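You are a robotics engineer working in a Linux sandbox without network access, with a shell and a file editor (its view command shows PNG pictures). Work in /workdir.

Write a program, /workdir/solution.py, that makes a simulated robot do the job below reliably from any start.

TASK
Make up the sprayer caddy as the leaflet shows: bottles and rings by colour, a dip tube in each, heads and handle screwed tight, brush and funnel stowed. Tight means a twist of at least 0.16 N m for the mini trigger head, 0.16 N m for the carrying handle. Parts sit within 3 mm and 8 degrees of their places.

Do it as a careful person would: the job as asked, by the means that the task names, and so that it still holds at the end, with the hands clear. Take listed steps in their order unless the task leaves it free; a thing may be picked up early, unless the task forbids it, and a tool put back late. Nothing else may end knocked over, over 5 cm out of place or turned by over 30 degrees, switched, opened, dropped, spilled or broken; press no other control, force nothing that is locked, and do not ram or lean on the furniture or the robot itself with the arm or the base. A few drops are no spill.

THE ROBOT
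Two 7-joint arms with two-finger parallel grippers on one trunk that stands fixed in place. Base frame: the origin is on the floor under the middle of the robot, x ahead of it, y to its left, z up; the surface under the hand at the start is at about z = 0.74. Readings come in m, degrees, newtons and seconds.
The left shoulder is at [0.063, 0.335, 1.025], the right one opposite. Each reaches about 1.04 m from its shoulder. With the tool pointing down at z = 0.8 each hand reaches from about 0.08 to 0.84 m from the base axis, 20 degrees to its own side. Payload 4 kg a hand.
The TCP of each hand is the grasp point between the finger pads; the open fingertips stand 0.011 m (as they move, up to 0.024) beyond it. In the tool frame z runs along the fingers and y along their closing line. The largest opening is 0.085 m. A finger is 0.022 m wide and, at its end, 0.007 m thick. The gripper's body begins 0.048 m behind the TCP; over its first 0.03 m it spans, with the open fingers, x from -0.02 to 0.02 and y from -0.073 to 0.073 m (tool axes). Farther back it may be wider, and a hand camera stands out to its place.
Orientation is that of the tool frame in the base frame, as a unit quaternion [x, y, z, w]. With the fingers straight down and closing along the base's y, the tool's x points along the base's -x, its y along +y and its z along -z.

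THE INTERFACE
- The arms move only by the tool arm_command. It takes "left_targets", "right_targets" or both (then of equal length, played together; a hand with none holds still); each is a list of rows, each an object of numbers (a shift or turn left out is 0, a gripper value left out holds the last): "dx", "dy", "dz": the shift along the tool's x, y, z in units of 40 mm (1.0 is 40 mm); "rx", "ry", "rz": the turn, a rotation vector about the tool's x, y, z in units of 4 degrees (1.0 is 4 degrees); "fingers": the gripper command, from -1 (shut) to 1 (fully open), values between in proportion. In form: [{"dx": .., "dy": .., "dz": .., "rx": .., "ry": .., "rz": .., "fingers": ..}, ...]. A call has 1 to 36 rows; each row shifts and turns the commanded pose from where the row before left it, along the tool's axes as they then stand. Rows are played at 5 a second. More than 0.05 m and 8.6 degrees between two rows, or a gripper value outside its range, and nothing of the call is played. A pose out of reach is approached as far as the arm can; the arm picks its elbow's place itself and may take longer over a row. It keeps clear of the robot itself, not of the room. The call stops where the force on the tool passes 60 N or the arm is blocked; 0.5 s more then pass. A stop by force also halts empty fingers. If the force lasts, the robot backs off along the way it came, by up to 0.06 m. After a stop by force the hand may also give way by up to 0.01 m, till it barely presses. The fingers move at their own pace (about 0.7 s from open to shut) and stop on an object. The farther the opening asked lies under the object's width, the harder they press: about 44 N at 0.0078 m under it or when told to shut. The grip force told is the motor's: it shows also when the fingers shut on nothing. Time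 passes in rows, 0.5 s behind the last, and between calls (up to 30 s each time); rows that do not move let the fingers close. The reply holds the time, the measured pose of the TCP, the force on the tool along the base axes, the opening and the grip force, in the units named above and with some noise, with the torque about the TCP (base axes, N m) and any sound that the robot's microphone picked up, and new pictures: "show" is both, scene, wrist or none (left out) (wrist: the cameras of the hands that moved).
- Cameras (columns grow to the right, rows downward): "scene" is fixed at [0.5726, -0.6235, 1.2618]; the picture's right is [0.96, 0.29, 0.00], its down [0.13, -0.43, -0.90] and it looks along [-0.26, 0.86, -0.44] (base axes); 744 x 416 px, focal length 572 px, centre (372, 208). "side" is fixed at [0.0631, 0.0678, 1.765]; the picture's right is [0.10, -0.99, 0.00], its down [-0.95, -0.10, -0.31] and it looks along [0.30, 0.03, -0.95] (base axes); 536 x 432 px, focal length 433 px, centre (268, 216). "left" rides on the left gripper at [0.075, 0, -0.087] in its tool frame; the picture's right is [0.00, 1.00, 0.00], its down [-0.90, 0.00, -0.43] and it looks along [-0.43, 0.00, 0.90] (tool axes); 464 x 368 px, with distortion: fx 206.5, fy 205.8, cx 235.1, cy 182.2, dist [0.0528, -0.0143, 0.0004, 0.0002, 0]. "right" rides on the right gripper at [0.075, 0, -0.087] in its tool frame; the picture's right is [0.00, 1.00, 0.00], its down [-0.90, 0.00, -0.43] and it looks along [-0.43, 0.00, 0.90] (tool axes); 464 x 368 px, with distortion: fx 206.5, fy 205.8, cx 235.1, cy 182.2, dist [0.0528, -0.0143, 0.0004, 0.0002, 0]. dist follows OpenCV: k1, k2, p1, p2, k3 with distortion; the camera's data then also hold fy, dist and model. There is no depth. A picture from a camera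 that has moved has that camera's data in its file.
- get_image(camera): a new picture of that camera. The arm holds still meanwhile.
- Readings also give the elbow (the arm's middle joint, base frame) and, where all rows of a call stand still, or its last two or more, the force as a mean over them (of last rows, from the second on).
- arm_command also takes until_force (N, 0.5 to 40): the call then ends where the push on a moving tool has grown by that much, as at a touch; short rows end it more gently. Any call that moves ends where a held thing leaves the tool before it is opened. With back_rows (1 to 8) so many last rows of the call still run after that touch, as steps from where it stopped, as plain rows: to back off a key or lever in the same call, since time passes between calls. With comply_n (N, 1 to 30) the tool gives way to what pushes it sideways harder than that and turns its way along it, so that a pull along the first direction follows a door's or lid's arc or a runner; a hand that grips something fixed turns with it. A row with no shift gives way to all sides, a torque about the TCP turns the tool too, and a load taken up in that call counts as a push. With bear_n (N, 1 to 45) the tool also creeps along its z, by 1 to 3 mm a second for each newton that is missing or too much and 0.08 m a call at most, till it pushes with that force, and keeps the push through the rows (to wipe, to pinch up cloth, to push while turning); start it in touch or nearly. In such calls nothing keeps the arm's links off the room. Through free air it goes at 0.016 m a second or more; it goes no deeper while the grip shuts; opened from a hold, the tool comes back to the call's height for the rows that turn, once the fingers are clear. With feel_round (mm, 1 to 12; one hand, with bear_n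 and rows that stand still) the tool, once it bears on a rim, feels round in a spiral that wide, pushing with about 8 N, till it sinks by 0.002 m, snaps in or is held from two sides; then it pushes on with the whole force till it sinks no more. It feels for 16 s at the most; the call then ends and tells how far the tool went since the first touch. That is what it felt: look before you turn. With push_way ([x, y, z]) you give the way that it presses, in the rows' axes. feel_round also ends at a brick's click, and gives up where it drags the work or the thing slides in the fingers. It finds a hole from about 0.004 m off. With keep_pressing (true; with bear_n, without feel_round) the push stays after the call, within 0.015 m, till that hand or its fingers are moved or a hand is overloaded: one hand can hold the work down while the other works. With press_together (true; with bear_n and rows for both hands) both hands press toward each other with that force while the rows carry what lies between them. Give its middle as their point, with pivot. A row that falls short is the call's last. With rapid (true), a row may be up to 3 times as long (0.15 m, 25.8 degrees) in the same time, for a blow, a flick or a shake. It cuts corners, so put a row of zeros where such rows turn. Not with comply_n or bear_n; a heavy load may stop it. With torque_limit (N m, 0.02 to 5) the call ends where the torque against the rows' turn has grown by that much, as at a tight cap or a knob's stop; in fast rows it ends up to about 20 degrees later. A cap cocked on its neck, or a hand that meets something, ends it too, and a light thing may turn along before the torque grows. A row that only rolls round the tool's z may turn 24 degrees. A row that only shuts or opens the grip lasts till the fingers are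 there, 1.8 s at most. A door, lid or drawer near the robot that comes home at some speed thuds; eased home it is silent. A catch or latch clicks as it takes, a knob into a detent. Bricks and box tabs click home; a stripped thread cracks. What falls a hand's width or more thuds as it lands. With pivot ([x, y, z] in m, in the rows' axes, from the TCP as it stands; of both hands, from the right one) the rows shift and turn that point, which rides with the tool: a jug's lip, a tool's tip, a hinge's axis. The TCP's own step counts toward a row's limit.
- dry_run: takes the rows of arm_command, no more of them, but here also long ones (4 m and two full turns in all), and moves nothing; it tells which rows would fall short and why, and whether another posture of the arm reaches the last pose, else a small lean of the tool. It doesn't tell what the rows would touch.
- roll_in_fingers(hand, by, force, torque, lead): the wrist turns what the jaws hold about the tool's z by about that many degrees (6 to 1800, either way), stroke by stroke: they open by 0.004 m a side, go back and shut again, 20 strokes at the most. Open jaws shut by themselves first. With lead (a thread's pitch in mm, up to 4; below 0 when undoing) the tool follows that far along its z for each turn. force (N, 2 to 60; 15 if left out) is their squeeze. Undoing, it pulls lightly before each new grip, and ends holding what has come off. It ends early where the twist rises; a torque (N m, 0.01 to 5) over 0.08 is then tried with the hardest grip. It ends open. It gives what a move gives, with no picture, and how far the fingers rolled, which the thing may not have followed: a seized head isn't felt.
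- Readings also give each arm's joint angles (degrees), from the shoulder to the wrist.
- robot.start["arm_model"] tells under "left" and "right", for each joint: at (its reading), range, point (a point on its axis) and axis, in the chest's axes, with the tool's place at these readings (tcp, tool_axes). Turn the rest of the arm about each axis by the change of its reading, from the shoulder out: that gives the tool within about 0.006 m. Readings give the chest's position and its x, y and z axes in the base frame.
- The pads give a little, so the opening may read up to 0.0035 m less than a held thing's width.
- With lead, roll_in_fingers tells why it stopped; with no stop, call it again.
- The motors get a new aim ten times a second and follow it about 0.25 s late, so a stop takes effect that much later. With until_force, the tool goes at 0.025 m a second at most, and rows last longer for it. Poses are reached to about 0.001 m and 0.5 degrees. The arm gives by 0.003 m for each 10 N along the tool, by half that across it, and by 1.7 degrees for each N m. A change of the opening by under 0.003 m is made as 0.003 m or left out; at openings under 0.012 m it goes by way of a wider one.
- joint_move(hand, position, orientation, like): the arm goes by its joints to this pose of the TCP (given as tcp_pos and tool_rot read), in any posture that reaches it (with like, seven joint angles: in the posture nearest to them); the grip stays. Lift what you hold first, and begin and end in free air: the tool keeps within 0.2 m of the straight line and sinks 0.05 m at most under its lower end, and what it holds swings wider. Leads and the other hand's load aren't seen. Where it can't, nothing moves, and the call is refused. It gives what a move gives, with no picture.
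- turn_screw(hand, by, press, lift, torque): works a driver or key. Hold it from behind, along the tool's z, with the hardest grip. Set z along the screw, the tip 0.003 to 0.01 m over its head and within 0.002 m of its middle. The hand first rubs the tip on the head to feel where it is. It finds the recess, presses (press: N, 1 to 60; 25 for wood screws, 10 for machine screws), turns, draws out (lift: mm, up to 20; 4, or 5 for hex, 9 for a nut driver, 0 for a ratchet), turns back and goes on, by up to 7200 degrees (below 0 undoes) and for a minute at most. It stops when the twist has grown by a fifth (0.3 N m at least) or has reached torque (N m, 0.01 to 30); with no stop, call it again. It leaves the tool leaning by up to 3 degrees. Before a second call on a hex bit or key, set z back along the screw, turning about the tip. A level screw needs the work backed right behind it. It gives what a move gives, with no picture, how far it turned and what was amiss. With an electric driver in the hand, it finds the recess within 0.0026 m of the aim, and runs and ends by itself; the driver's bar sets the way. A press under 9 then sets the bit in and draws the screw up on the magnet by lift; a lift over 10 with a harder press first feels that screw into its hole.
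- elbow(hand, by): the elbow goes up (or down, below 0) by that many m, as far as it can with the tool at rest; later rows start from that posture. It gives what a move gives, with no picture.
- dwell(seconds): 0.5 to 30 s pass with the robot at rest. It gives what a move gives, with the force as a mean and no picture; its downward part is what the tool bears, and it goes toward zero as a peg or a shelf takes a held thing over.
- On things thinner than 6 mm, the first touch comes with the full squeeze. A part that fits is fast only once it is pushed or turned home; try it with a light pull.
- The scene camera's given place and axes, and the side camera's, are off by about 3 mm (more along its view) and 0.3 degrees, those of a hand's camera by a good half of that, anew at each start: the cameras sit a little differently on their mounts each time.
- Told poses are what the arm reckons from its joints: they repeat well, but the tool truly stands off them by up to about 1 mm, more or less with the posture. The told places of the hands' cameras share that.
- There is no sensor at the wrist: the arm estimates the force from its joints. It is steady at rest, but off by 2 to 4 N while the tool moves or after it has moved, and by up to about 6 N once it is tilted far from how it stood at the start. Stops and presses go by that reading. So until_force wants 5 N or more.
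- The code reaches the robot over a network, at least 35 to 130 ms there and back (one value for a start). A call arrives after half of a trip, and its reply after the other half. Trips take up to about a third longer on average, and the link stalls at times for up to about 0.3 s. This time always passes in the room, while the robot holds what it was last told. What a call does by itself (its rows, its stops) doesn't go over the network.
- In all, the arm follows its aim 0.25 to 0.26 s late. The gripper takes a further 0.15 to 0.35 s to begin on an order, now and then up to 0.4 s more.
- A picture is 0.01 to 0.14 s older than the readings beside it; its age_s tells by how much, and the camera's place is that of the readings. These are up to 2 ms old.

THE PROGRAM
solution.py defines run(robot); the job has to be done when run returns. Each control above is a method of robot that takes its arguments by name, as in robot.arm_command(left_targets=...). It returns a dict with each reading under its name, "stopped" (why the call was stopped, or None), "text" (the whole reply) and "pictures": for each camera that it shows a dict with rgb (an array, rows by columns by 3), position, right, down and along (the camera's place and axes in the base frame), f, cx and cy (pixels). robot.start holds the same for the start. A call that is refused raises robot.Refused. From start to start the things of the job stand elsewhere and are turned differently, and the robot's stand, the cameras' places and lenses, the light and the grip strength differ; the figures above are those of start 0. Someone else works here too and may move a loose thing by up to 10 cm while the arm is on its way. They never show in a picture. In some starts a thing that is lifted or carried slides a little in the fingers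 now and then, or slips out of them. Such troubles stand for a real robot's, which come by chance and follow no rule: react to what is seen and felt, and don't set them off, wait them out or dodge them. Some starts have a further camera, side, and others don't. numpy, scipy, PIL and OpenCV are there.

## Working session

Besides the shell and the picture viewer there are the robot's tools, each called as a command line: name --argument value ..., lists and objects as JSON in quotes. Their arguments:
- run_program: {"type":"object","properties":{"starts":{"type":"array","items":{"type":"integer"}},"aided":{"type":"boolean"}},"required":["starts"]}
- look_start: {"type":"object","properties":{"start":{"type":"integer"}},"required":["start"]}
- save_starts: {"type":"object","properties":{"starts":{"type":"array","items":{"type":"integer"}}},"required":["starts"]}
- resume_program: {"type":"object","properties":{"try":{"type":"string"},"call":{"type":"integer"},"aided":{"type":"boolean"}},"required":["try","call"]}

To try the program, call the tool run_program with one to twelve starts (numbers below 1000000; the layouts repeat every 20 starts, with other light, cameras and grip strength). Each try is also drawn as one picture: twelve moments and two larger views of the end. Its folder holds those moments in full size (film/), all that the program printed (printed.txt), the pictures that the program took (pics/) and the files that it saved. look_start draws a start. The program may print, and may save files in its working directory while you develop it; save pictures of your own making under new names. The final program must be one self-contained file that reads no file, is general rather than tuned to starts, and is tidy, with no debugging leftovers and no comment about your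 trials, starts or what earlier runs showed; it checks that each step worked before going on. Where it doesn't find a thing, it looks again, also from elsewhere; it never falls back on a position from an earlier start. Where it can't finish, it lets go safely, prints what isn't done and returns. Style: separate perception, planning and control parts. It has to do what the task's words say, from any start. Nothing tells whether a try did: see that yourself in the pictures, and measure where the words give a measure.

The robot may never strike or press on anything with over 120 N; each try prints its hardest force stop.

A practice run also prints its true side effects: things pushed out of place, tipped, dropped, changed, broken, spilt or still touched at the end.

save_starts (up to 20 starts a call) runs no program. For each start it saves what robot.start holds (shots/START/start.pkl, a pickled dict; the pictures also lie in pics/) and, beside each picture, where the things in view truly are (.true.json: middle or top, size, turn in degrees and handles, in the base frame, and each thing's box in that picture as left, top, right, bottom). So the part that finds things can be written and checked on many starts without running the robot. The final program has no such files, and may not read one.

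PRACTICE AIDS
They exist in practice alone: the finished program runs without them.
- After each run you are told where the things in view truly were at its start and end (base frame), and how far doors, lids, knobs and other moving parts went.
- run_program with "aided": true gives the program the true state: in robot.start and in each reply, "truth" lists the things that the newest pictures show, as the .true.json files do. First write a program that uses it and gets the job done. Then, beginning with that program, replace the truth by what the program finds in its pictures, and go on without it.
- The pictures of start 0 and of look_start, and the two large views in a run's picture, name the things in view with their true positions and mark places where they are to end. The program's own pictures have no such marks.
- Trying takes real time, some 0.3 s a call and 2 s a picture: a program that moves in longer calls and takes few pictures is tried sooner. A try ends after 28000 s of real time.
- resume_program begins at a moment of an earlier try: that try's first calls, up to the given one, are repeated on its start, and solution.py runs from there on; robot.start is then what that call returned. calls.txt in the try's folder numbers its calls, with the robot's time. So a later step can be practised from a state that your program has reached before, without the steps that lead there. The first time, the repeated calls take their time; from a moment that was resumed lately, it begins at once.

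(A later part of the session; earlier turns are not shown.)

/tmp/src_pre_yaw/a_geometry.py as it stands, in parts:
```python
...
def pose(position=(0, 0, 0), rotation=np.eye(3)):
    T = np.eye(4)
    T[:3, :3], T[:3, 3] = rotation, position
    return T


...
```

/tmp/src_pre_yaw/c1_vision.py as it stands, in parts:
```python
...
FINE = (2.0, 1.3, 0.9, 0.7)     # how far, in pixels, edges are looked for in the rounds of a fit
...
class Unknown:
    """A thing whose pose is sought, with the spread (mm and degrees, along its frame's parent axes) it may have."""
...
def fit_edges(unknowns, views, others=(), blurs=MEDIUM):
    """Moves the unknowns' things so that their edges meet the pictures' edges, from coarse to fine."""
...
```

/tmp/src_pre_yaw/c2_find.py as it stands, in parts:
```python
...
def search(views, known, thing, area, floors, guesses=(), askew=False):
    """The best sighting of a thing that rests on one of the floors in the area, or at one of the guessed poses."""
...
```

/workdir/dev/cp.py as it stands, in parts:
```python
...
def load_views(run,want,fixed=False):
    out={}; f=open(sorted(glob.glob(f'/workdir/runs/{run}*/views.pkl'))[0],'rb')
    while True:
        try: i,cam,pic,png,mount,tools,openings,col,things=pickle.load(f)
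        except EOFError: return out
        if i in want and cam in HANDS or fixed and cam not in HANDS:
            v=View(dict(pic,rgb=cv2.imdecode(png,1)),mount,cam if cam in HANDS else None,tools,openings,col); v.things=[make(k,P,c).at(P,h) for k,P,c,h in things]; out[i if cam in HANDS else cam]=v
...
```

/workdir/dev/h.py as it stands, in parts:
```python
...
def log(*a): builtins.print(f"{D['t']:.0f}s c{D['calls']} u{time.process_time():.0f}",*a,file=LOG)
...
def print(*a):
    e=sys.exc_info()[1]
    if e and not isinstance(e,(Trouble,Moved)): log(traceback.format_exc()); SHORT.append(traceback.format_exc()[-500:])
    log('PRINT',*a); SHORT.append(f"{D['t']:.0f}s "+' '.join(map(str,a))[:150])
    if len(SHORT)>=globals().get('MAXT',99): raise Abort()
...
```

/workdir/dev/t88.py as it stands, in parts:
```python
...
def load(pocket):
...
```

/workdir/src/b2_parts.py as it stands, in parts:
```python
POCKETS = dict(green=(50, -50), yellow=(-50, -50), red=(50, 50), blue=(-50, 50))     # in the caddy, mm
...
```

```bash
cd /workdir && grep -n "FIT ring" -A22 runs/033_start57/log.txt | head -50 | cut -c1-230; grep -n "FIT head" -A16 runs/033_start57/log.txt | head -20 | cut -c1-200; sed -n '/^def fit_edges/,/^def /p' src/c1_vision.py; sed -n '/^class Unknown/,/^def /p' src/c1_vision.py; nproc
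```

```text
253:278s c177 u45 FIT ring at the green pocket left tilt 0 w32 at [0.5409 0.055  0.8496] cost 0.00 open 0.046 rise 0.029
254-280s c178 u45    . arm_c l 6  [0.4703 0.0783 0.9184] F [-0.1, -1.0, -0.8] Mz -0.1 w 0.0319 29.3 q [ 28  30  -5  90   3  60 -16]
255-281s c179 u45    . arm_c l 2  [0.4698 0.0787 0.9183] F [-0.6, -1.6, 0.6] Mz -0.04 w 0.0319 29.6 q [ 28  30  -5  90   3  59 -16]
256-281s c180 u45  recheck caddy True m-0.06 s0.80 d[0.7 0.2 0. ] r[-0.  0. -0.]  v44 
257-281s c180 u45  recheck head True m-0.15 s0.73 d[0. 0. 0.] r[0. 0. 0.]  v44 
258-281s c180 u45  aim [0.5419 0.0548 0.824 ] d[ 0.4 -0.5  0. ] r[0. 0. 0.] ov54
259-283s c181 u45    . arm_c l 2  [0.542  0.0551 0.8985] F [-0.9, -0.6, 0.0] Mz 0.01 w 0.0319 29.9 q [ 27  41  -4  75   3  64 -14]
260-284s c182 u45    . arm_c l 2 {'until_force': 12.0} [0.542  0.0546 0.8803] F [2.5, -1.7, 1.6] Mz 0.01 w 0.0319 29.9 q [ 28  42  -4  77   3  62 -14]
261-285s c183 u45    . arm_c l 2  [0.5422 0.0545 0.8808] F [2.4, -1.6, 1.6] Mz 0.0 w 0.0319 29.5 q [ 28  42  -4  77   3  62 -14]
262-285s c184 u45  recheck caddy True m0.16 s0.78 d[-0.1 -0.2  0. ] r[ 0.  -0.  -0.1]  v45 
263-285s c185 u46  load green ring m0.29 s0.91 d[-0.4 -0.1 -0.1] r[-0.   0.1  0. ] [-0.5 -0.1 25.6]  v45  px0.5 ov55
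264-285s c185 u46  register True m-0.09 s0.71 [2.6 0.9 0.1]
265-285s c185 u46  cross green ring False m-0.22 s0.26 10 d[ 0.1 -0.1  0.2] r[-0.2 -0.2 -0. ] v45 v46 ov56
266-285s c185 u46  aim [0.5417 0.0548 0.824 ] d[ 0.3 -0.5  0. ] r[0. 0. 0.] ov57
267-287s c186 u46    . arm_c l 1 {'until_force': 12.0} [0.5421 0.0544 0.8752] F [1.9, -0.9, 1.0] Mz 0.06 w 0.0319 29.9 q [ 28  42  -4  77   3  61 -14]
268-291s c187 u46    . arm_c l 20 {'until_force': 7.0} [0.5424 0.0542 0.8494] F [0.1, -1.1, 5.3] Mz 0.07 w 0.0319 30.4 q [ 28  44  -4  79   3  58 -14]
269-291s c187 u46     . off [ 0.3 -0.3  2.8]
270-291s c187 u46  in: ring True calls 2 d[ 0.3 -0.3 -0.2] r[-0.  0. -0.] seat [0.5417 0.0548 0.824 ]
271-292s c188 u46    . arm_c l 1  [0.5425 0.0542 0.8494] F [0.1, -1.0, 5.3] Mz 0.07 w 0.0319 29.8 q [ 28  44  -4  79   3  58 -14]
272-294s c189 u46    . arm_c l 1  [0.5424 0.0542 0.8495] F [1.1, -1.5, 0.1] Mz 0.08 w 0.0459 0.1 q [ 28  44  -4  79   3  58 -14]
273-296s c190 u46    . arm_c l 5 {'until_force': 12.0} [0.5419 0.0546 0.8919] F [1.2, -1.7, 0.1] Mz -0.12 w 0.0459 0.1 q [ 28  41  -4  76   3  63 -14]
274-296s c190 u46     . off [-0.6  0.5 -2.6]
275-297s c191 u46    . arm_c l 2  [0.5418 0.0547 0.8914] F [1.2, -1.7, 0.1] Mz -0.12 w 0.0459 0.1 q [ 28  41  -4  76   3  63 -14]
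--
296:316s c205 u48 FIT ring at the yellow pocket left tilt 1 w32 at [0.547  0.1551 0.8486] cost 0.00 open 0.046 rise 0.029
297-318s c206 u48    . arm_c l 7  [0.4699 0.1592 0.9172] F [0.4, -2.3, 0.6] Mz -0.02 w 0.0319 29.9 q [ 21  26  -1  98   0  57 -20]
298-319s c207 u48    . arm_c l 2  [0.4701 0.1591 0.9175] F [0.5, -1.9, 0.3] Mz -0.05 w 0.0319 29.9 q [ 21  26  -1  98   0  57 -20]
299-319s c208 u48  recheck caddy True m-0.12 s0.83 d[-0.3  0.4  0. ] r[ 0.  -0.   0.1]  v51 
300-319s c208 u48  aim [0.5466 0.1548 0.824 ] d[ 0.6 -0.5  0. ] r[0. 0. 0.] ov62
301-320s c209 u48    . arm_c l 2  [0.5481 0.1544 0.8974] F [-0.2, -0.9, 0.4] Mz -0.04 w 0.0319 29.9 q [ 19  36  -1  83   0  61 -16]
302-321s c210 u48    . arm_c l 2 {'until_force': 12.0} [0.5473 0.1549 0.8793] F [0.6, -1.9, 0.8] Mz 0.2 w 0.0319 29.8 q [ 19  38  -1  85   0  58 -16]
303-322s c211 u48    . arm_c l 2  [0.5476 0.155  0.8798] F [0.7, -1.9, 0.8] Mz 0.2 w 0.0319 29.6 q [ 19  38  -1  85   0  58 -16]
304-322s c212 u48  recheck caddy True m-0.09 s0.77 d[-0.1 -0.2  0. ] r[-0.   0.  -0.1]  v52 
305-322s c213 u48  load yellow ring m0.33 s0.88 d[-1.4  0.2 -0.2] r[-0.  -0.3 -0. ] [-1.3  0.2 24.5]  v52  px1.1 ov63
306-322s c213 u49  register True m-0.07 s0.73 [0.6 1.1 2.3]
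307-322s c213 u49  cross yellow ring False m-0.24 s0.27 11 d[ 0.2 -0.   0.3] r[-0.   0.1  0. ] v52 v53 ov64
308-322s c213 u49  aim [0.5462 0.1548 0.824 ] d[ 0.3 -0.5  0. ] r[0. 0. 0.] ov65
309-324s c214 u49    . arm_c l 1 {'until_force': 12.0} [0.5476 0.1546 0.8747] F [0.5, -0.3, 1.6] Mz -0.04 w 0.0319 30.3 q [ 20  37   0  86   0  56 -17]
310-329s c215 u49    . arm_c l 20 {'until_force': 7.0} [0.5474 0.1546 0.8487] F [-0.2, 0.0, 3.3] Mz 0.02 w 0.0319 29.8 q [ 20  40   0  88   0  52 -17] stopped in row 20 (left hand): the force on the tool changed by as much as was 
311-329s c215 u49     . off [-0.1 -0.4  3.2]
312-329s c215 u49  in: ring True calls 2 d[-0.1 -0.4  0.2] r[ 0.3 -0.4  0.3] seat [0.5462 0.1548 0.824 ]
313-330s c216 u49    . arm_c l 1  [0.5474 0.1546 0.8487] F [-0.2, 0.0, 3.1] Mz 0.03 w 0.0319 30.0 q [ 20  39   0  88   0  52 -17]
314-331s c217 u49    . arm_c l 1  [0.5474 0.1546 0.8486] F [-0.1, -0.1, 2.6] Mz 0.03 w 0.0459 0.0 q [ 20  39   0  88   0  52 -17]
315-333s c218 u49    . arm_c l 5 {'until_force': 12.0} [0.5471 0.155  0.8938] F [0.4, -0.5, -0.8] Mz -0.13 w 0.0459 0.1 q [ 20  36   0  85   0  59 -17]
316-334s c219 u49    . arm_c l 2  [0.547  0.155  0.8935] F [0.3, -0.4, -0.8] Mz -0.12 w 0.0459 0.0 q [ 20  36   0  85   0  59 -17]
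317-334s c220 u49  recheck caddy True m-0.20 s0.77 d[ 0.  -0.2  0. ] r[ 0. -0.  0.]  v54 
318-334s c220 u49  inspect ring at the yellow pocket True m-0.29 s0.87 d[ 1.6 -0.5  1.8] r[ 0.   0.8 -0.1]  v54 ov66
--
336:354s c233 u50 FIT ring at the red pocket left tilt 0 w32 at [0.6412 0.05   0.8501] cost 0.00 open 0.046 rise 0.029
337-356s c234 u50    . arm_c l 4  [0.4143 0.3561 0.8967] F [1.1, -1.4, 0.3] Mz -0.14 w 0.0325 30.5 q [  4  18  10 117  -4  46 -17]
636:654s c436 u70 FIT head at the green pocket left tilt 0 w18 at [0.5406 0.0547 0.8959] cost 0.01 open 0.032 rise 0.025
637-661s c437 u70    . joint l 0  [ 0.5361 -0.0208  0.9609] F [0.6, -2.8, 0.3] Mz 0.07 w 0.018 25.6 q [  37   42    2   59   -2   78 -122]
638-662s c438 u70    . arm_c l 2  [ 0.5362 -0.0207  0.9609] F [0.5, -2.9, 0.3] Mz 0.07 w 0.018 25.9 q [  37   42    2   59   -2   78 -122]
639-662s c439 u70  recheck caddy True m-0.11 s0.83 d[-0.3  0.4  0. ] r[ 0.   0.  -0.1]  v104 
640-662s c439 u70  aim [0.5411 0.0543 0.842 ] d[ 1.1 -0.6  0. ] r[0. 0. 0.] ov117
641-664s c440 u70    . arm_c l 2  [0.5409 0.055  0.9411] F [1.3, -2.2, 0.6] Mz 0.02 w 0.018 25.8 q [  31   38    2   72   -2   70 -116]
642-665s c441 u70    . arm_c l 2 {'until_force': 12.0} [0.5416 0.0546 0.9226] F [-0.3, -0.8, 1.9] Mz 0.25 w 0.018 25.9 q [  31   39    2   73   -2   68 -115]
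643-666s c442 u70    . arm_c l 2  [0.5418 0.0545 0.923 ] F [-0.3, -0.7, 2.0] Mz 0.24 w 0.018 26.1 q [  31   39    2   73   -2   68 -115]
644-666s c443 u71  recheck caddy True m0.08 s0.78 d[-0.3  0.3  0. ] r[-0. -0.  0.]  v105 
645-666s c444 u71  load head m-0.22 s0.78 d[-0.7 -0.1  0.2] r[-0.6  0.1 -0.5] [-0.7 -0.1 53.6]  v105  px1.2 ov118
646-666s c444 u72  register True m-0.12 s0.73 [-1.   0.7  0.2]
647-666s c444 u72  cross head True m-0.25 s0.79 80 d[-0.3  0.2  0.1] r[ 0.2 -0.  -0.6] v105 v106 ov119
648-666s c444 u72  aim [0.541  0.0543 0.842 ] d[ 1.4 -0.8  0. ] r[0. 0. 0.] ov120
649-668s c445 u72    . arm_c l 1 {'until_force': 12.0} [0.542  0.0555 0.9173] F [0.6, -1.1, 0.3] Mz 0.18 w 0.018 26.4 q [  31   40    2   73   -2   68 -115]
650-673s c446 u72    . arm_c l 22 {'until_force': 7.0} [0.5416 0.0551 0.8959] F [2.1, -1.6, 2.8] Mz 0.16 w 0.018 25.7 q [  30   41    2   75   -2   64 -115] stopped in row 20 (left hand): the force on
651-673s c446 u72     . off [-0.5 -0.   8.4]
652-673s c446 u72  in: head True calls 2 d[-0.5 -0.   0.4] r[ 0.   0.1 -0.3] seat [0.541  0.0543 0.842 ]
--
754:805s c513 u76 FIT head at the yellow pocket left tilt 1 w18 at [0.5469 0.1535 0.896 ] cost 0.02 open 0.032 rise 0.025
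755-813s c514 u77    . joint l 0  [0.5426 0.0798 0.961 ] F [0.3, -1.7, 0.6] Mz 0.05 w 0.018 26.0 q [  28   36    2   72   -1   73 -114]
def fit_edges(unknowns, views, others=(), blurs=MEDIUM):
    """Moves the unknowns' things so that their edges meet the pictures' edges, from coarse to fine."""
    things = [unknown.thing for unknown in unknowns]
    others = things + [other for other in others if other not in things]
    spreads = [np.r_[np.broadcast_to(u.shift, 3) * MM, np.radians(np.broadcast_to(u.tilt, 3))] for u in unknowns]
    prior = np.concatenate(spreads) ** -2.0
    moved = np.zeros(len(prior))
    pivots = [u.thing.centre if u.pivot is None else np.array(u.pivot, float) for u in unknowns]
    for blur in blurs:
        blocks = []
        for (k, unknown), view in itertools.product(enumerate(unknowns), views):
            thing = unknown.thing
            points, pixels, normals, depth, tones = visible_edges(view, thing, others)
            if not len(points):
                continue
            rays = (pixels - view.middle) / view.focal
            pull = np.c_[normals, -np.sum(normals * rays, axis=1)] @ view.pose[:3, :3].T * (view.focal[0] / depth)[:, None]
            parent = view.tools[thing.hand] if thing.hand else np.eye(4)
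            J = np.zeros((len(points), len(prior)))
            J[:, 6 * k:6 * k + 3] = pull @ parent[:3, :3]
            J[:, 6 * k + 3:6 * k + 6] = np.cross(points - carry(parent, pivots[k]), pull) @ parent[:3, :3]
            blocks.append((unknown, J, *edge_candidates(view, pixels, normals, tones, np.ceil(2.5 * blur))))
        if not blocks:
            break
        J, places, weights = (np.vstack([block[i] for block in blocks]) for i in (1, 2, 3))
        change = np.zeros(len(prior))
        for _ in range(6):
            odds = weights * np.exp(-0.5 * ((places - (J @ change)[:, None]) / blur) ** 2)
            total = odds.sum(axis=1)
            target = np.sum(odds * places, axis=1) / np.maximum(total, 1e-9)
            weighted = J.T * total / (total + 0.12) / (0.5 + 0.6 * blur) ** 2
            change = np.linalg.solve(weighted @ J + np.diag(prior), weighted @ target - prior * moved)
        moved += change
        for k, thing in enumerate(things):
            thing.pose = nudge(thing.pose, change[6 * k:6 * k + 6], pivots[k])
            pivots[k] = pivots[k] + change[6 * k:6 * k + 3]
    for unknown in unknowns:
        met = [ramp(weights, 0.03, 0.3) * np.exp(-0.5 * ((places - (J @ change)[:, None]) / 0.8) ** 2)
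               for owner, J, places, weights in blocks if owner is unknown]
        unknown.seen = sum(len(rows) for rows in met)
        unknown.support = sum(rows.max(axis=1).sum() for rows in met) / max(unknown.seen, 1)


class Unknown:
    """A thing whose pose is sought, with the spread (mm and degrees, along its frame's parent axes) it may have."""
    thing: Thing
    shift: tuple
    tilt: tuple
    pivot: np.ndarray = None
    support: float = 0.0      # share of its visible edges that the pictures bear out
    seen: int = 0             # number of visible edge points


def nudge(T, change, pivot):
2
```

```bash
cd /workdir/dev && cat > t92.py <<'E'
import sys; sys.path.insert(0,'/workdir/dev')
from cp import *
import re
R=[]
for d in sorted(glob.glob('/workdir/runs/03[01235]_start*')):
    L=open(d+'/log.txt').read().split('\n'); cur=None; rec={}; 
    for k,l in enumerate(L):
        m=re.search(r' FIT (\w+) at the (\w+) pocket (\w+) tilt (\d+)',l)
        if m: cur=(m.group(1),m.group(2)); rec[cur]=dict(views=[],hand=m.group(3),tilt=int(m.group(4)),inn=False)
        elif ' FIT ' in l or ' TAKE ' in l: cur=None
        if cur:
            r=rec[cur]
            m=re.search(r'recheck caddy .* v(\d+)',l)
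            if m and not r['inn']: r['views'].append(int(m.group(1)))
            m=re.search(r' in: \w+ (\w+) calls (\d+) d\[([^\]]*)\] r\[([^\]]*)\]',l)
            if m:
                r['inn']=True; r['calls']=int(m.group(2)); r['d']=np.array(m.group(3).split(),float); r['r']=np.array(m.group(4).split(),float)
                mm=[re.search(r'F \[([-\d., ]+)\]',x) for x in L[k-3:k]]; r['F']=np.array([x for x in mm if x][-1].group(1).split(','),float)
            m=re.search(r'tight head from (-?\d+) turned (\d+)',l)
            if m: r['turned']=int(m.group(2))
    want={v for r in rec.values() for v in r['views']}; V=load_views(d.split('/')[-1],want)
    for p in POCKETS:
        h=rec.get(('head',p)); 
        if not h or 'turned' not in h or ('ring',p) not in rec: continue
        out=dict(run=d[-11:],pocket=p,turned=h['turned'],head=h,ring=rec[('ring',p)],tube=rec.get(('tube',p)),bottle=rec.get(('bottle',p)))
        for stage in('tube','head'):
            r=rec.get((stage,p))
            if not r: continue
            vs=[V[i] for i in r['views'] if i in V]
            if not vs: continue
            things=vs[-1].things; b=[t for t in things if t.kind=='bottle' and t.colour==p][0]
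            st=[t for t in things if t.kind in('bottle','ring','tube') and not t.hand and np.linalg.norm(t.pose[:2,3]-b.pose[:2,3])<.01]
            old=[t.pose.copy() for t in st]
            fit_edges([Unknown(t,(1.2,1.2,.3),(.01,.01,1.5)) for t in st],vs,things,blurs=FINE)
            out[stage+'_off']={t.kind:(t.pose[:2,3]-o[:2,3])*1000 for t,o in zip(st,old)}
            for t,o in zip(st,old): t.pose=o
        R.append(out)
pickle.dump(R,open('rings.pkl','wb')); print(len(R))
E
time python3 t92.py
```

```text
164
real	0m38.027s
user	0m36.375s
sys	0m2.085s
```

```bash
cd /workdir/dev && cat > t93.py <<'E'
import pickle,numpy as np
from scipy.stats import mannwhitneyu
np.set_printoptions(precision=2,suppress=True,linewidth=200)
R=[r for r in pickle.load(open('rings.pkl','rb')) if r['tube'] and 708<r['turned']<765 and 'head_off' in r and 'tube_off' in r]
late=np.array([r['turned']>730 for r in R]); print(len(R),late.mean())
n=np.linalg.norm
F=dict(
 ring_off_tubestage=lambda r:n(r['tube_off']['ring']-r['tube_off']['bottle']),
 ring_off_headstage=lambda r:n(r['head_off']['ring']-r['head_off']['bottle']),
 ring_tube=lambda r:n(r['head_off']['ring']-r['head_off']['tube']),
 tube_off=lambda r:n(r['head_off']['tube']-r['head_off']['bottle']),
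 bottle_off=lambda r:n(r['head_off']['bottle']),
 ringF=lambda r:r['ring']['F'][2], ringFxy=lambda r:n(r['ring']['F'][:2]), ringdz=lambda r:r['ring']['d'][2], ringcalls=lambda r:r['ring']['calls'], ringtilt=lambda r:r['ring']['tilt'],
 tubeF=lambda r:r['tube']['F'][2], tubedz=lambda r:r['tube']['d'][2], tubecalls=lambda r:r['tube']['calls'], tubetilt=lambda r:r['tube']['tilt'],
 headF=lambda r:r['head']['F'][2], headdz=lambda r:r['head']['d'][2], headcalls=lambda r:r['head']['calls'], headtilt=lambda r:r['head']['tilt'], headFxy=lambda r:n(r['head']['F'][:2]),
 headhand=lambda r:r['head']['hand']=='left', ringhand=lambda r:r['ring']['hand']=='left')
for k,f in F.items():
    x=np.array([f(r) for r in R],float); print(f"{k:20s} early",np.percentile(x[~late],[10,50,90]),'late',np.percentile(x[late],[10,50,90]),f"p {mannwhitneyu(x[late],x[~late]).pvalue:.3f}")
for p in('green','yellow','red','blue'): print(p,np.mean([l for l,r in zip(late,R) if r['pocket']==p]))
import collections
c=collections.defaultdict(str)
for l,r in zip(late,R): c[r['run']]+='L' if l else 'e'
print(dict(c))
E
python3 t93.py
```

```text
146 0.6301369863013698
ring_off_tubestage   early [0.15 0.43 0.81] late [0.26 0.54 0.89] p 0.015
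ring_off_headstage   early [0.21 0.49 0.87] late [0.32 0.61 1.04] p 0.006
ring_tube            early [0.33 1.19 1.95] late [0.37 1.14 2.  ] p 0.681
tube_off             early [0.31 1.38 1.85] late [0.5  1.28 2.11] p 0.515
bottle_off           early [0.39 0.72 1.01] late [0.38 0.77 1.05] p 0.241
ringF                early [1.2  4.4  6.27] late [2.01 5.3  6.79] p 0.011
ringFxy              early [0.53 1.3  2.4 ] late [0.6 1.4 3.1] p 0.448
ringdz               early [-0.3  0.1  0.4] late [-0.3  0.   0.3] p 0.211
ringcalls            early [2. 2. 2.] late [2. 2. 2.] p 0.494
ringtilt             early [ 0.  0. 10.] late [ 0.  0. 10.] p 0.291
tubeF                early [0.9  3.85 6.8 ] late [1.21 4.7  6.99] p 0.591
tubedz               early [-0.2   0.5   1.47] late [-0.3   0.45  1.58] p 0.636
tubecalls            early [2. 2. 2.] late [2. 2. 2.] p 1.000
tubetilt             early [11.3 12.  12. ] late [12. 12. 13.] p 0.216
headF                early [-0.71  0.85  2.41] late [-0.09  1.3   2.59] p 0.105
headdz               early [0.03 0.6  1.44] late [-0.09  0.7   1.4 ] p 0.373
headcalls            early [ 2.   2.  22.1] late [ 2.  2. 17.] p 0.731
headtilt             early [0. 1. 2.] late [0. 1. 3.] p 0.234
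headFxy              early [0.61 1.32 2.8 ] late [0.61 1.41 2.86] p 0.830
headhand             early [0. 1. 1.] late [0. 1. 1.] p 0.558
ringhand             early [0. 1. 1.] late [0. 1. 1.] p 0.949
green 0.7352941176470589
yellow 0.6153846153846154
red 0.46875
blue 0.6829268292682927
{'030_start23': 'LLLL', '030_start26': 'LeeL', '030_start30': 'eLLL', '030_start31': 'Leee', '030_start32': 'LLL', '030_start33': 'LLL', '030_start34': 'LLLL', '030_start35': 'eLeL', '030_start36': 'LLeL', '030_start37': 'eLLe', '031_start34': 'LLLL', '031_start35': 'LLee', '031_start37': 'eLLL', '031_start38': 'LLL', '031_start39': 'LLeL', '031_start40': 'LLeL', '031_start41': 'LeLL', '031_start42': 'LeeL', '031_start43': 'LeeL', '031_start44': 'LLL', '032_start45': 'LLLL', '032_start46': 'eeeL', '032_start47': 'eLLe', '032_start48': 'LeLe', '032_start49': 'LLee', '032_start50': 'LLeL', '032_start51': 'LLLL', '032_start52': 'LLeL', '032_start53': 'LLee', '032_start56': 'eLeL', '033_start57': 'eeLe', '033_start58': 'LLeL', '033_start59': 'eeLe', '033_start60': 'LLeL', '035_start41': 'ee', '035_start46': 'eL', '035_start47': 'eL', '035_start49': 'ee', '035_start50': 'e', '035_start51': 'ee', '035_start57': 'eL', '035_start59': 'L'}
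```

```bash
cd /workdir && grep -h "search head" runs/03[0-5]*/log.txt | awk '{print}' | python3 -c "
import sys,re,numpy as np
Z=[]
for l in sys.stdin:
    m=re.search(r'True \d+ \[([^\]]*)\] tilt (\d+)',l)
    if m and int(m.group(2))<4: Z.append(float(m.group(1).split()[2])*1000-22.9-740)
Z=np.array(Z); print(len(Z),np.histogram(Z,np.arange(-3,16,.5)))
"; grep -h "head.*truth-est.*tilt [012] " runs/*/log.txt | grep -v " load " | cut -c1-200 | tail -30; grep -h SETDOWN runs/03[45]*/log.txt | head -20
```

```text
36 (array([ 0,  0,  0,  0,  0,  0,  0,  0,  0,  0,  0,  0,  0,  0,  0,  0,  0,
        0,  0,  0,  0,  0,  0,  0,  0,  3,  2,  8, 12,  8,  3,  0,  0,  0,
        0,  0,  0]), array([-3. , -2.5, -2. , -1.5, -1. , -0.5,  0. ,  0.5,  1. ,  1.5,  2. ,
        2.5,  3. ,  3.5,  4. ,  4.5,  5. ,  5.5,  6. ,  6.5,  7. ,  7.5,
        8. ,  8.5,  9. ,  9.5, 10. , 10.5, 11. , 11.5, 12. , 12.5, 13. ,
       13.5, 14. , 14.5, 15. , 15.5]))
787s c506 u79  inspect head at the green pocket True m-0.28 s0.72 d[0.2 0.1 0.2] r[ 0.1 -0.3 -0. ] truth-est [-0.1  1.6  0.1] tilt 0 v106 ov117
1120s c648 u80  inspect head at the yellow pocket True m-0.02 s0.72 d[-0.4 -0.4  1. ] r[ 0.2 -0.2  0. ] truth-est [-1.2 -0.9  0.1] tilt 0 v110 ov130
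1620s c1086 u160  inspect head at the yellow pocket True m-0.27 s0.79 d[-0.1 -0.3 -0.1] r[-0.2 -0.5 -0. ] truth-est [-0.1  0.8  0.1] tilt 0 v224 ov167
731s c450 u61  inspect head at the green pocket True m-0.31 s0.75 d[-0.8 -0.2 -1. ] r[-0.4 -0.  -0. ] truth-est [-1.2  0.7  0.1] tilt 0 v93 ov111
767s c493 u58  inspect head at the green pocket True m-0.37 s0.74 d[ 0.1 -0.9 -0.6] r[-1.4 -0.4  0. ] truth-est [ 0.4  0.4 -0.9] tilt 0 v93 ov111
994s c607 u66  inspect head at the yellow pocket True m-0.21 s0.78 d[ 0.1 -0.4 -0.7] r[ 0.   0.3 -0. ] truth-est [0.9 0.8 0.1] tilt 0 v102 ov120
1101s c638 u68  inspect head at the red pocket True m-0.37 s0.73 d[ 1.9 -0.4 -2.5] r[-0.2 -0.4 -0. ] truth-est [ 0.5 -0.6 -0.9] tilt 0 v114 ov131
1422s c906 u81  inspect head at the green pocket True m-0.28 s0.70 d[0.4 0.  0.1] r[-0.1  0.1 -0. ] truth-est [ 1.8 -2.1  0.1] tilt 0 v141 ov165
1257s c720 u74  inspect head at the blue pocket True m-0.22 s0.77 d[-0.6 -0.4 -0.1] r[ 0.   0.8 -0. ] truth-est [-0.1 -2.4 -0.9] tilt 0 v121 ov139
1197s c719 u77  inspect head at the red pocket True m-0.38 s0.74 d[-0.1  0.3  0.1] r[0.8 0.2 0. ] truth-est [-1.   0.2 -0.9] tilt 0 v126 ov141
932s c544 u64  inspect head at the yellow pocket True m-0.42 s0.75 d[ 0.2  0.2 -0.7] r[ 0.1  0.3 -0. ] truth-est [ 0.7 -1.3  0.1] tilt 0 v107 ov127
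1045s c619 u64  inspect head at the blue pocket True m-0.21 s0.75 d[ 0.  -0.4  1.7] r[ 0.9 -1.1  0. ] truth-est [-0.7 -1.5  0.1] tilt 0 v112 ov133
642s c410 u62  inspect head at the green pocket True m-0.28 s0.78 d[-0.2  0.6  0.1] r[ 0.5 -0.2 -0. ] truth-est [ 0.1 -0.3  0.1] tilt 0 v83 ov97
649s c415 u67  inspect head at the green pocket True m-0.25 s0.72 d[ 0.2 -0.2  0.3] r[ 1.3 -0.5  0. ] truth-est [ 2.4 -0.2 -0.9] tilt 0 v81 ov94
988s c649 u77  inspect head at the yellow pocket True m0.05 s0.70 d[ 0.6 -0.3  1. ] r[ 0.1 -0.6 -0. ] truth-est [-1.5  0.4 -0.9] tilt 0 v102 ov111
1219s c800 u89  inspect head at the green pocket True m-0.42 s0.71 d[ 0.2 -0.1  0.3] r[-1.9  0.8 -0. ] truth-est [-0.8 -0.   0.1] tilt 0 v129 ov142
656s c405 u61  inspect head at the green pocket True m-0.05 s0.69 d[ 0.5 -0.1  0.8] r[ 1.3 -0.5  0. ] truth-est [ 2.  -0.3 -0.9] tilt 0 v79 ov91
643s c417 u66  inspect head at the green pocket True m-0.24 s0.61 d[ 0.5 -0.1 -1.1] r[-3.3  0.   0. ] truth-est [ 0.5 -0.7  0.1] tilt 0 v88 ov101
1180s c729 u74  inspect head at the blue pocket True m0.24 s0.76 d[-0.2  0.5 -0.9] r[-2.6  0.7 -0. ] truth-est [-0.6  1.9 -0.9] tilt 0 v108 ov121
1194s c748 u78  inspect head at the red pocket True m-0.31 s0.68 d[-0.1  0.3  0.9] r[ 1.1 -0.2 -0. ] truth-est [-1.   0.6  0.1] tilt 0 v126 ov136
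1223s c775 u78  inspect head at the blue pocket True m0.16 s0.73 d[ 0.4  0.4 -0. ] r[ 1.1 -0.3 -0. ] truth-est [ 1.5  1.3 -0.9] tilt 0 v101 ov116
779s c531 u76  inspect head at the yellow pocket True m0.07 s0.68 d[0.4 0.4 0.1] r[ 0.4 -1.   0. ] truth-est [-0.6 -0.7  0.1] tilt 0 v145 ov107
761s c497 u73  inspect head at the green pocket True m-0.12 s0.63 d[-0.1  0.5  1.3] r[ 0.9  0.8 -0. ] truth-est [-2.   2.   0.1] tilt 0 v124 ov112
1302s c855 u107  inspect head at the blue pocket True m-0.34 s0.62 d[ 0.6  0.7 -0.7] r[ 0.2 -0.8 -0. ] truth-est [-0.7  0.1  0.1] tilt 0 v246 ov146
676s c448 u75  inspect head at the green pocket True m0.11 s0.75 d[-0.3  0.1  0.5] r[ 0.5  0.2 -0. ] truth-est [0.3 0.4 0.1] tilt 0 v115 ov106
1215s c833 u101  inspect head at the yellow pocket True m0.06 s0.68 d[0.5 0.  1. ] r[ 0.  -0.9 -0. ] truth-est [-2.4  0.2 -0.9] tilt 0 v242 ov139
703s c442 u71  inspect head at the green pocket True m0.13 s0.73 d[0.1 0.5 1.1] r[ 0.3 -0.1 -0. ] truth-est [-0.5  1.1  0.1] tilt 0 v115 ov107
726s c475 u77  inspect head at the green pocket True m0.02 s0.60 d[ 2.1 -0.9  1.4] r[-0.3 -1.8  0. ] truth-est [-0.  -0.3  0.1] tilt 0 v122 ov109
1182s c823 u89  inspect head at the blue pocket True m0.03 s0.78 d[0.  0.5 0. ] r[ 0.4 -0.7 -0. ] truth-est [-0.2  2.1 -0.9] tilt 0 v236 ov133
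1101s c758 u86  inspect head at the blue pocket True m0.11 s0.73 d[0.9 0.1 0. ] r[ 0.6 -1.2 -0. ] truth-est [ 1.8  2.1 -0.9] tilt 0 v213 ov124
1110s c698 u81 SETDOWN head left tilt 5 w46 at [0.3827 0.0594 0.7719] cost 0.32 open 0.060 rise 0.015
671s c470 u73 SETDOWN head left tilt 1 w18 at [0.4343 0.3561 0.7981] cost 0.00 open 0.032 rise 0.015
894s c536 u74 SETDOWN head right tilt 71 w50 at [0.5746 0.2896 0.7835] cost 1.24 open 0.064 rise 0.015
1129s c664 u82 SETDOWN head left tilt 23 w46 at [0.6067 0.32   0.7714] cost 0.54 open 0.060 rise 0.015
1218s c763 u82 SETDOWN head left tilt 23 w46 at [0.5072 0.3061 0.7705] cost 0.54 open 0.060 rise 0.015
910s c585 u91 SETDOWN head left tilt 37 w46 at [0.4414 0.33   0.775 ] cost 0.62 open 0.060 rise 0.015
1157s c737 u103 SETDOWN head left tilt 18 w46 at [0.4407 0.3211 0.7704] cost 0.42 open 0.060 rise 0.015
```

```bash
cd /workdir && grep -n "SETDOWN head left tilt 1 w18" -A22 runs/035_start*/log.txt runs/034_start*/log.txt | cut -c1-220; grep -l "SETDOWN head .* w18" runs/*/log.txt
```

```text
runs/034_start49/log.txt:680:671s c470 u73 SETDOWN head left tilt 1 w18 at [0.4343 0.3561 0.7981] cost 0.00 open 0.032 rise 0.015
runs/034_start49/log.txt-681-673s c471 u73    . arm_c l 4  [0.4704 0.2912 0.9278] F [0.9, -1.1, -2.4] Mz 0.06 w 0.0179 25.8 q [  16   22   16  103   -8   56 -116]
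runs/034_start49/log.txt-682-674s c472 u73    . arm_c l 2  [0.4702 0.2906 0.9282] F [1.0, -1.2, -2.7] Mz 0.07 w 0.0179 25.9 q [  16   22   16  103   -8   56 -116]
runs/034_start49/log.txt-683-679s c474 u73    . arm_c l 13 {'until_force': 12.0} [0.4345 0.3557 0.8324] F [0.0, -1.3, -2.5] Mz 0.13 w 0.0179 26.3 q [   6   28   15  117  -13   37 -102]
runs/034_start49/log.txt-684-680s c475 u73    . arm_c l 2  [0.4348 0.3557 0.8327] F [0.0, -1.3, -2.5] Mz 0.12 w 0.0179 26.5 q [   6   28   15  117  -13   37 -102]
runs/034_start49/log.txt-685-680s c476 u74  load head m-0.14 s0.83 d[-5.3 -1.1 -0.6] r[ 0.6 -3.1  0.4] [-4.8  0.5 57.4]  v99 SLID px5.5 ov111
runs/034_start49/log.txt-686-683s c477 u74    . arm_c l 3 {'until_force': 12.0} [0.4342 0.3581 0.8052] F [0.4, -0.6, -3.1] Mz -0.02 w 0.0179 26.4 q [   9   32   16  118  -12   33 -105]
runs/034_start49/log.txt-687-685s c478 u74    . arm_c l 11 {'until_force': 7.0} [0.4338 0.3581 0.7982] F [-0.4, -1.0, 0.0] Mz -0.03 w 0.0179 26.4 q [   9   33   16  118  -12   32 -105] stopped in row 8 (left hand): the f
runs/034_start49/log.txt-688-685s c478 u74     . off [ 0.2 -0.1  5.6]
runs/034_start49/log.txt-689-686s c479 u74    . arm_c l 1  [0.4338 0.358  0.7982] F [-0.3, -0.3, -0.6] Mz 0.02 w 0.032 0.1 q [  10   33   16  118  -12   32 -105]
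runs/034_start49/log.txt-690-689s c480 u74    . arm_c l 5 {'until_force': 12.0} [0.435  0.3562 0.8431] F [1.5, 0.2, -0.8] Mz -0.03 w 0.032 0.1 q [  12   28   19  116   -9   40 -108]
runs/034_start49/log.txt-691-689s c480 u74 TAKE head left tilt 0 w18 at [0.4349 0.3566 0.7934] cost 0.01 open 0.032 rise 0.016 0.0015
runs/034_start49/log.txt-692-690s c481 u74    . arm_c l 1  [0.4351 0.3562 0.843 ] F [1.6, 0.1, -0.8] Mz -0.05 w 0.032 0.1 q [  12   28   19  116   -9   40 -108]
runs/034_start49/log.txt-693-691s c482 u74    . arm_c l 3  [0.4723 0.2912 0.8934] F [1.6, -0.1, -1.7] Mz -0.01 w 0.032 0.0 q [  19   25   19  107  -10   50 -116]
runs/034_start49/log.txt-694-692s c483 u74    . arm_c l 2  [0.4723 0.2912 0.8935] F [1.5, 0.0, -1.5] Mz 0.02 w 0.032 0.0 q [  19   25   19  107  -10   50 -115]
runs/034_start49/log.txt-695-692s c484 u74  recheck head True m0.37 s0.78 d[-0.1 -0.2  0. ] r[-0.   0.  -0.8]  v100 ov112
runs/034_start49/log.txt-696-696s c485 u74    . arm_c l 10 {'until_force': 12.0} [0.4342 0.3564 0.8384] F [0.4, -0.3, -1.3] Mz 0.0 w 0.032 0.0 q [   9   27   18  118  -13   37 -102]
runs/034_start49/log.txt-697-697s c486 u74    . arm_c l 2  [0.4344 0.3562 0.8386] F [0.4, -0.4, -1.3] Mz 0.01 w 0.032 0.1 q [   9   27   18  118  -13   37 -102]
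runs/034_start49/log.txt-698-697s c487 u74  recheck head True m0.50 s0.70 d[ 0.2 -0.3  0. ] r[-0.  -0.  -0.1]  v101 ov113
runs/034_start49/log.txt-699-698s c488 u74    . arm_c l 1 {'until_force': 12.0} [0.4351 0.3559 0.8387] F [0.3, -0.1, -1.1] Mz 0.01 w 0.032 0.0 q [   9   27   18  117  -13   37 -102]
runs/034_start49/log.txt-700-701s c489 u74    . arm_c l 10 {'until_force': 7.0} [0.4347 0.3562 0.7931] F [0.8, -1.0, -1.2] Mz -0.08 w 0.032 0.1 q [   7   33   15  120  -16   29 -100]
runs/034_start49/log.txt-701-702s c490 u74    . arm_c l 1  [0.4352 0.3558 0.7934] F [0.5, -0.3, -1.4] Mz 0.06 w 0.0179 26.8 q [  6  33  15 119 -16  30 -99]
runs/034_start49/log.txt-702-704s c491 u74    . arm_c l 5 {'until_force': 12.0} [0.4357 0.3566 0.8299] F [2.0, -0.9, -0.4] Mz -0.09 w 0.0179 26.7 q [   8   28   17  118  -14   36 -101]
runs/025_start0/log.txt
runs/025_start8/log.txt
runs/026_start11/log.txt
runs/026_start14/log.txt
runs/029_start27/log.txt
runs/029_start28/log.txt
runs/029_start29/log.txt
runs/030_start30/log.txt
runs/030_start32/log.txt
runs/030_start34/log.txt
runs/034_start49/log.txt
```

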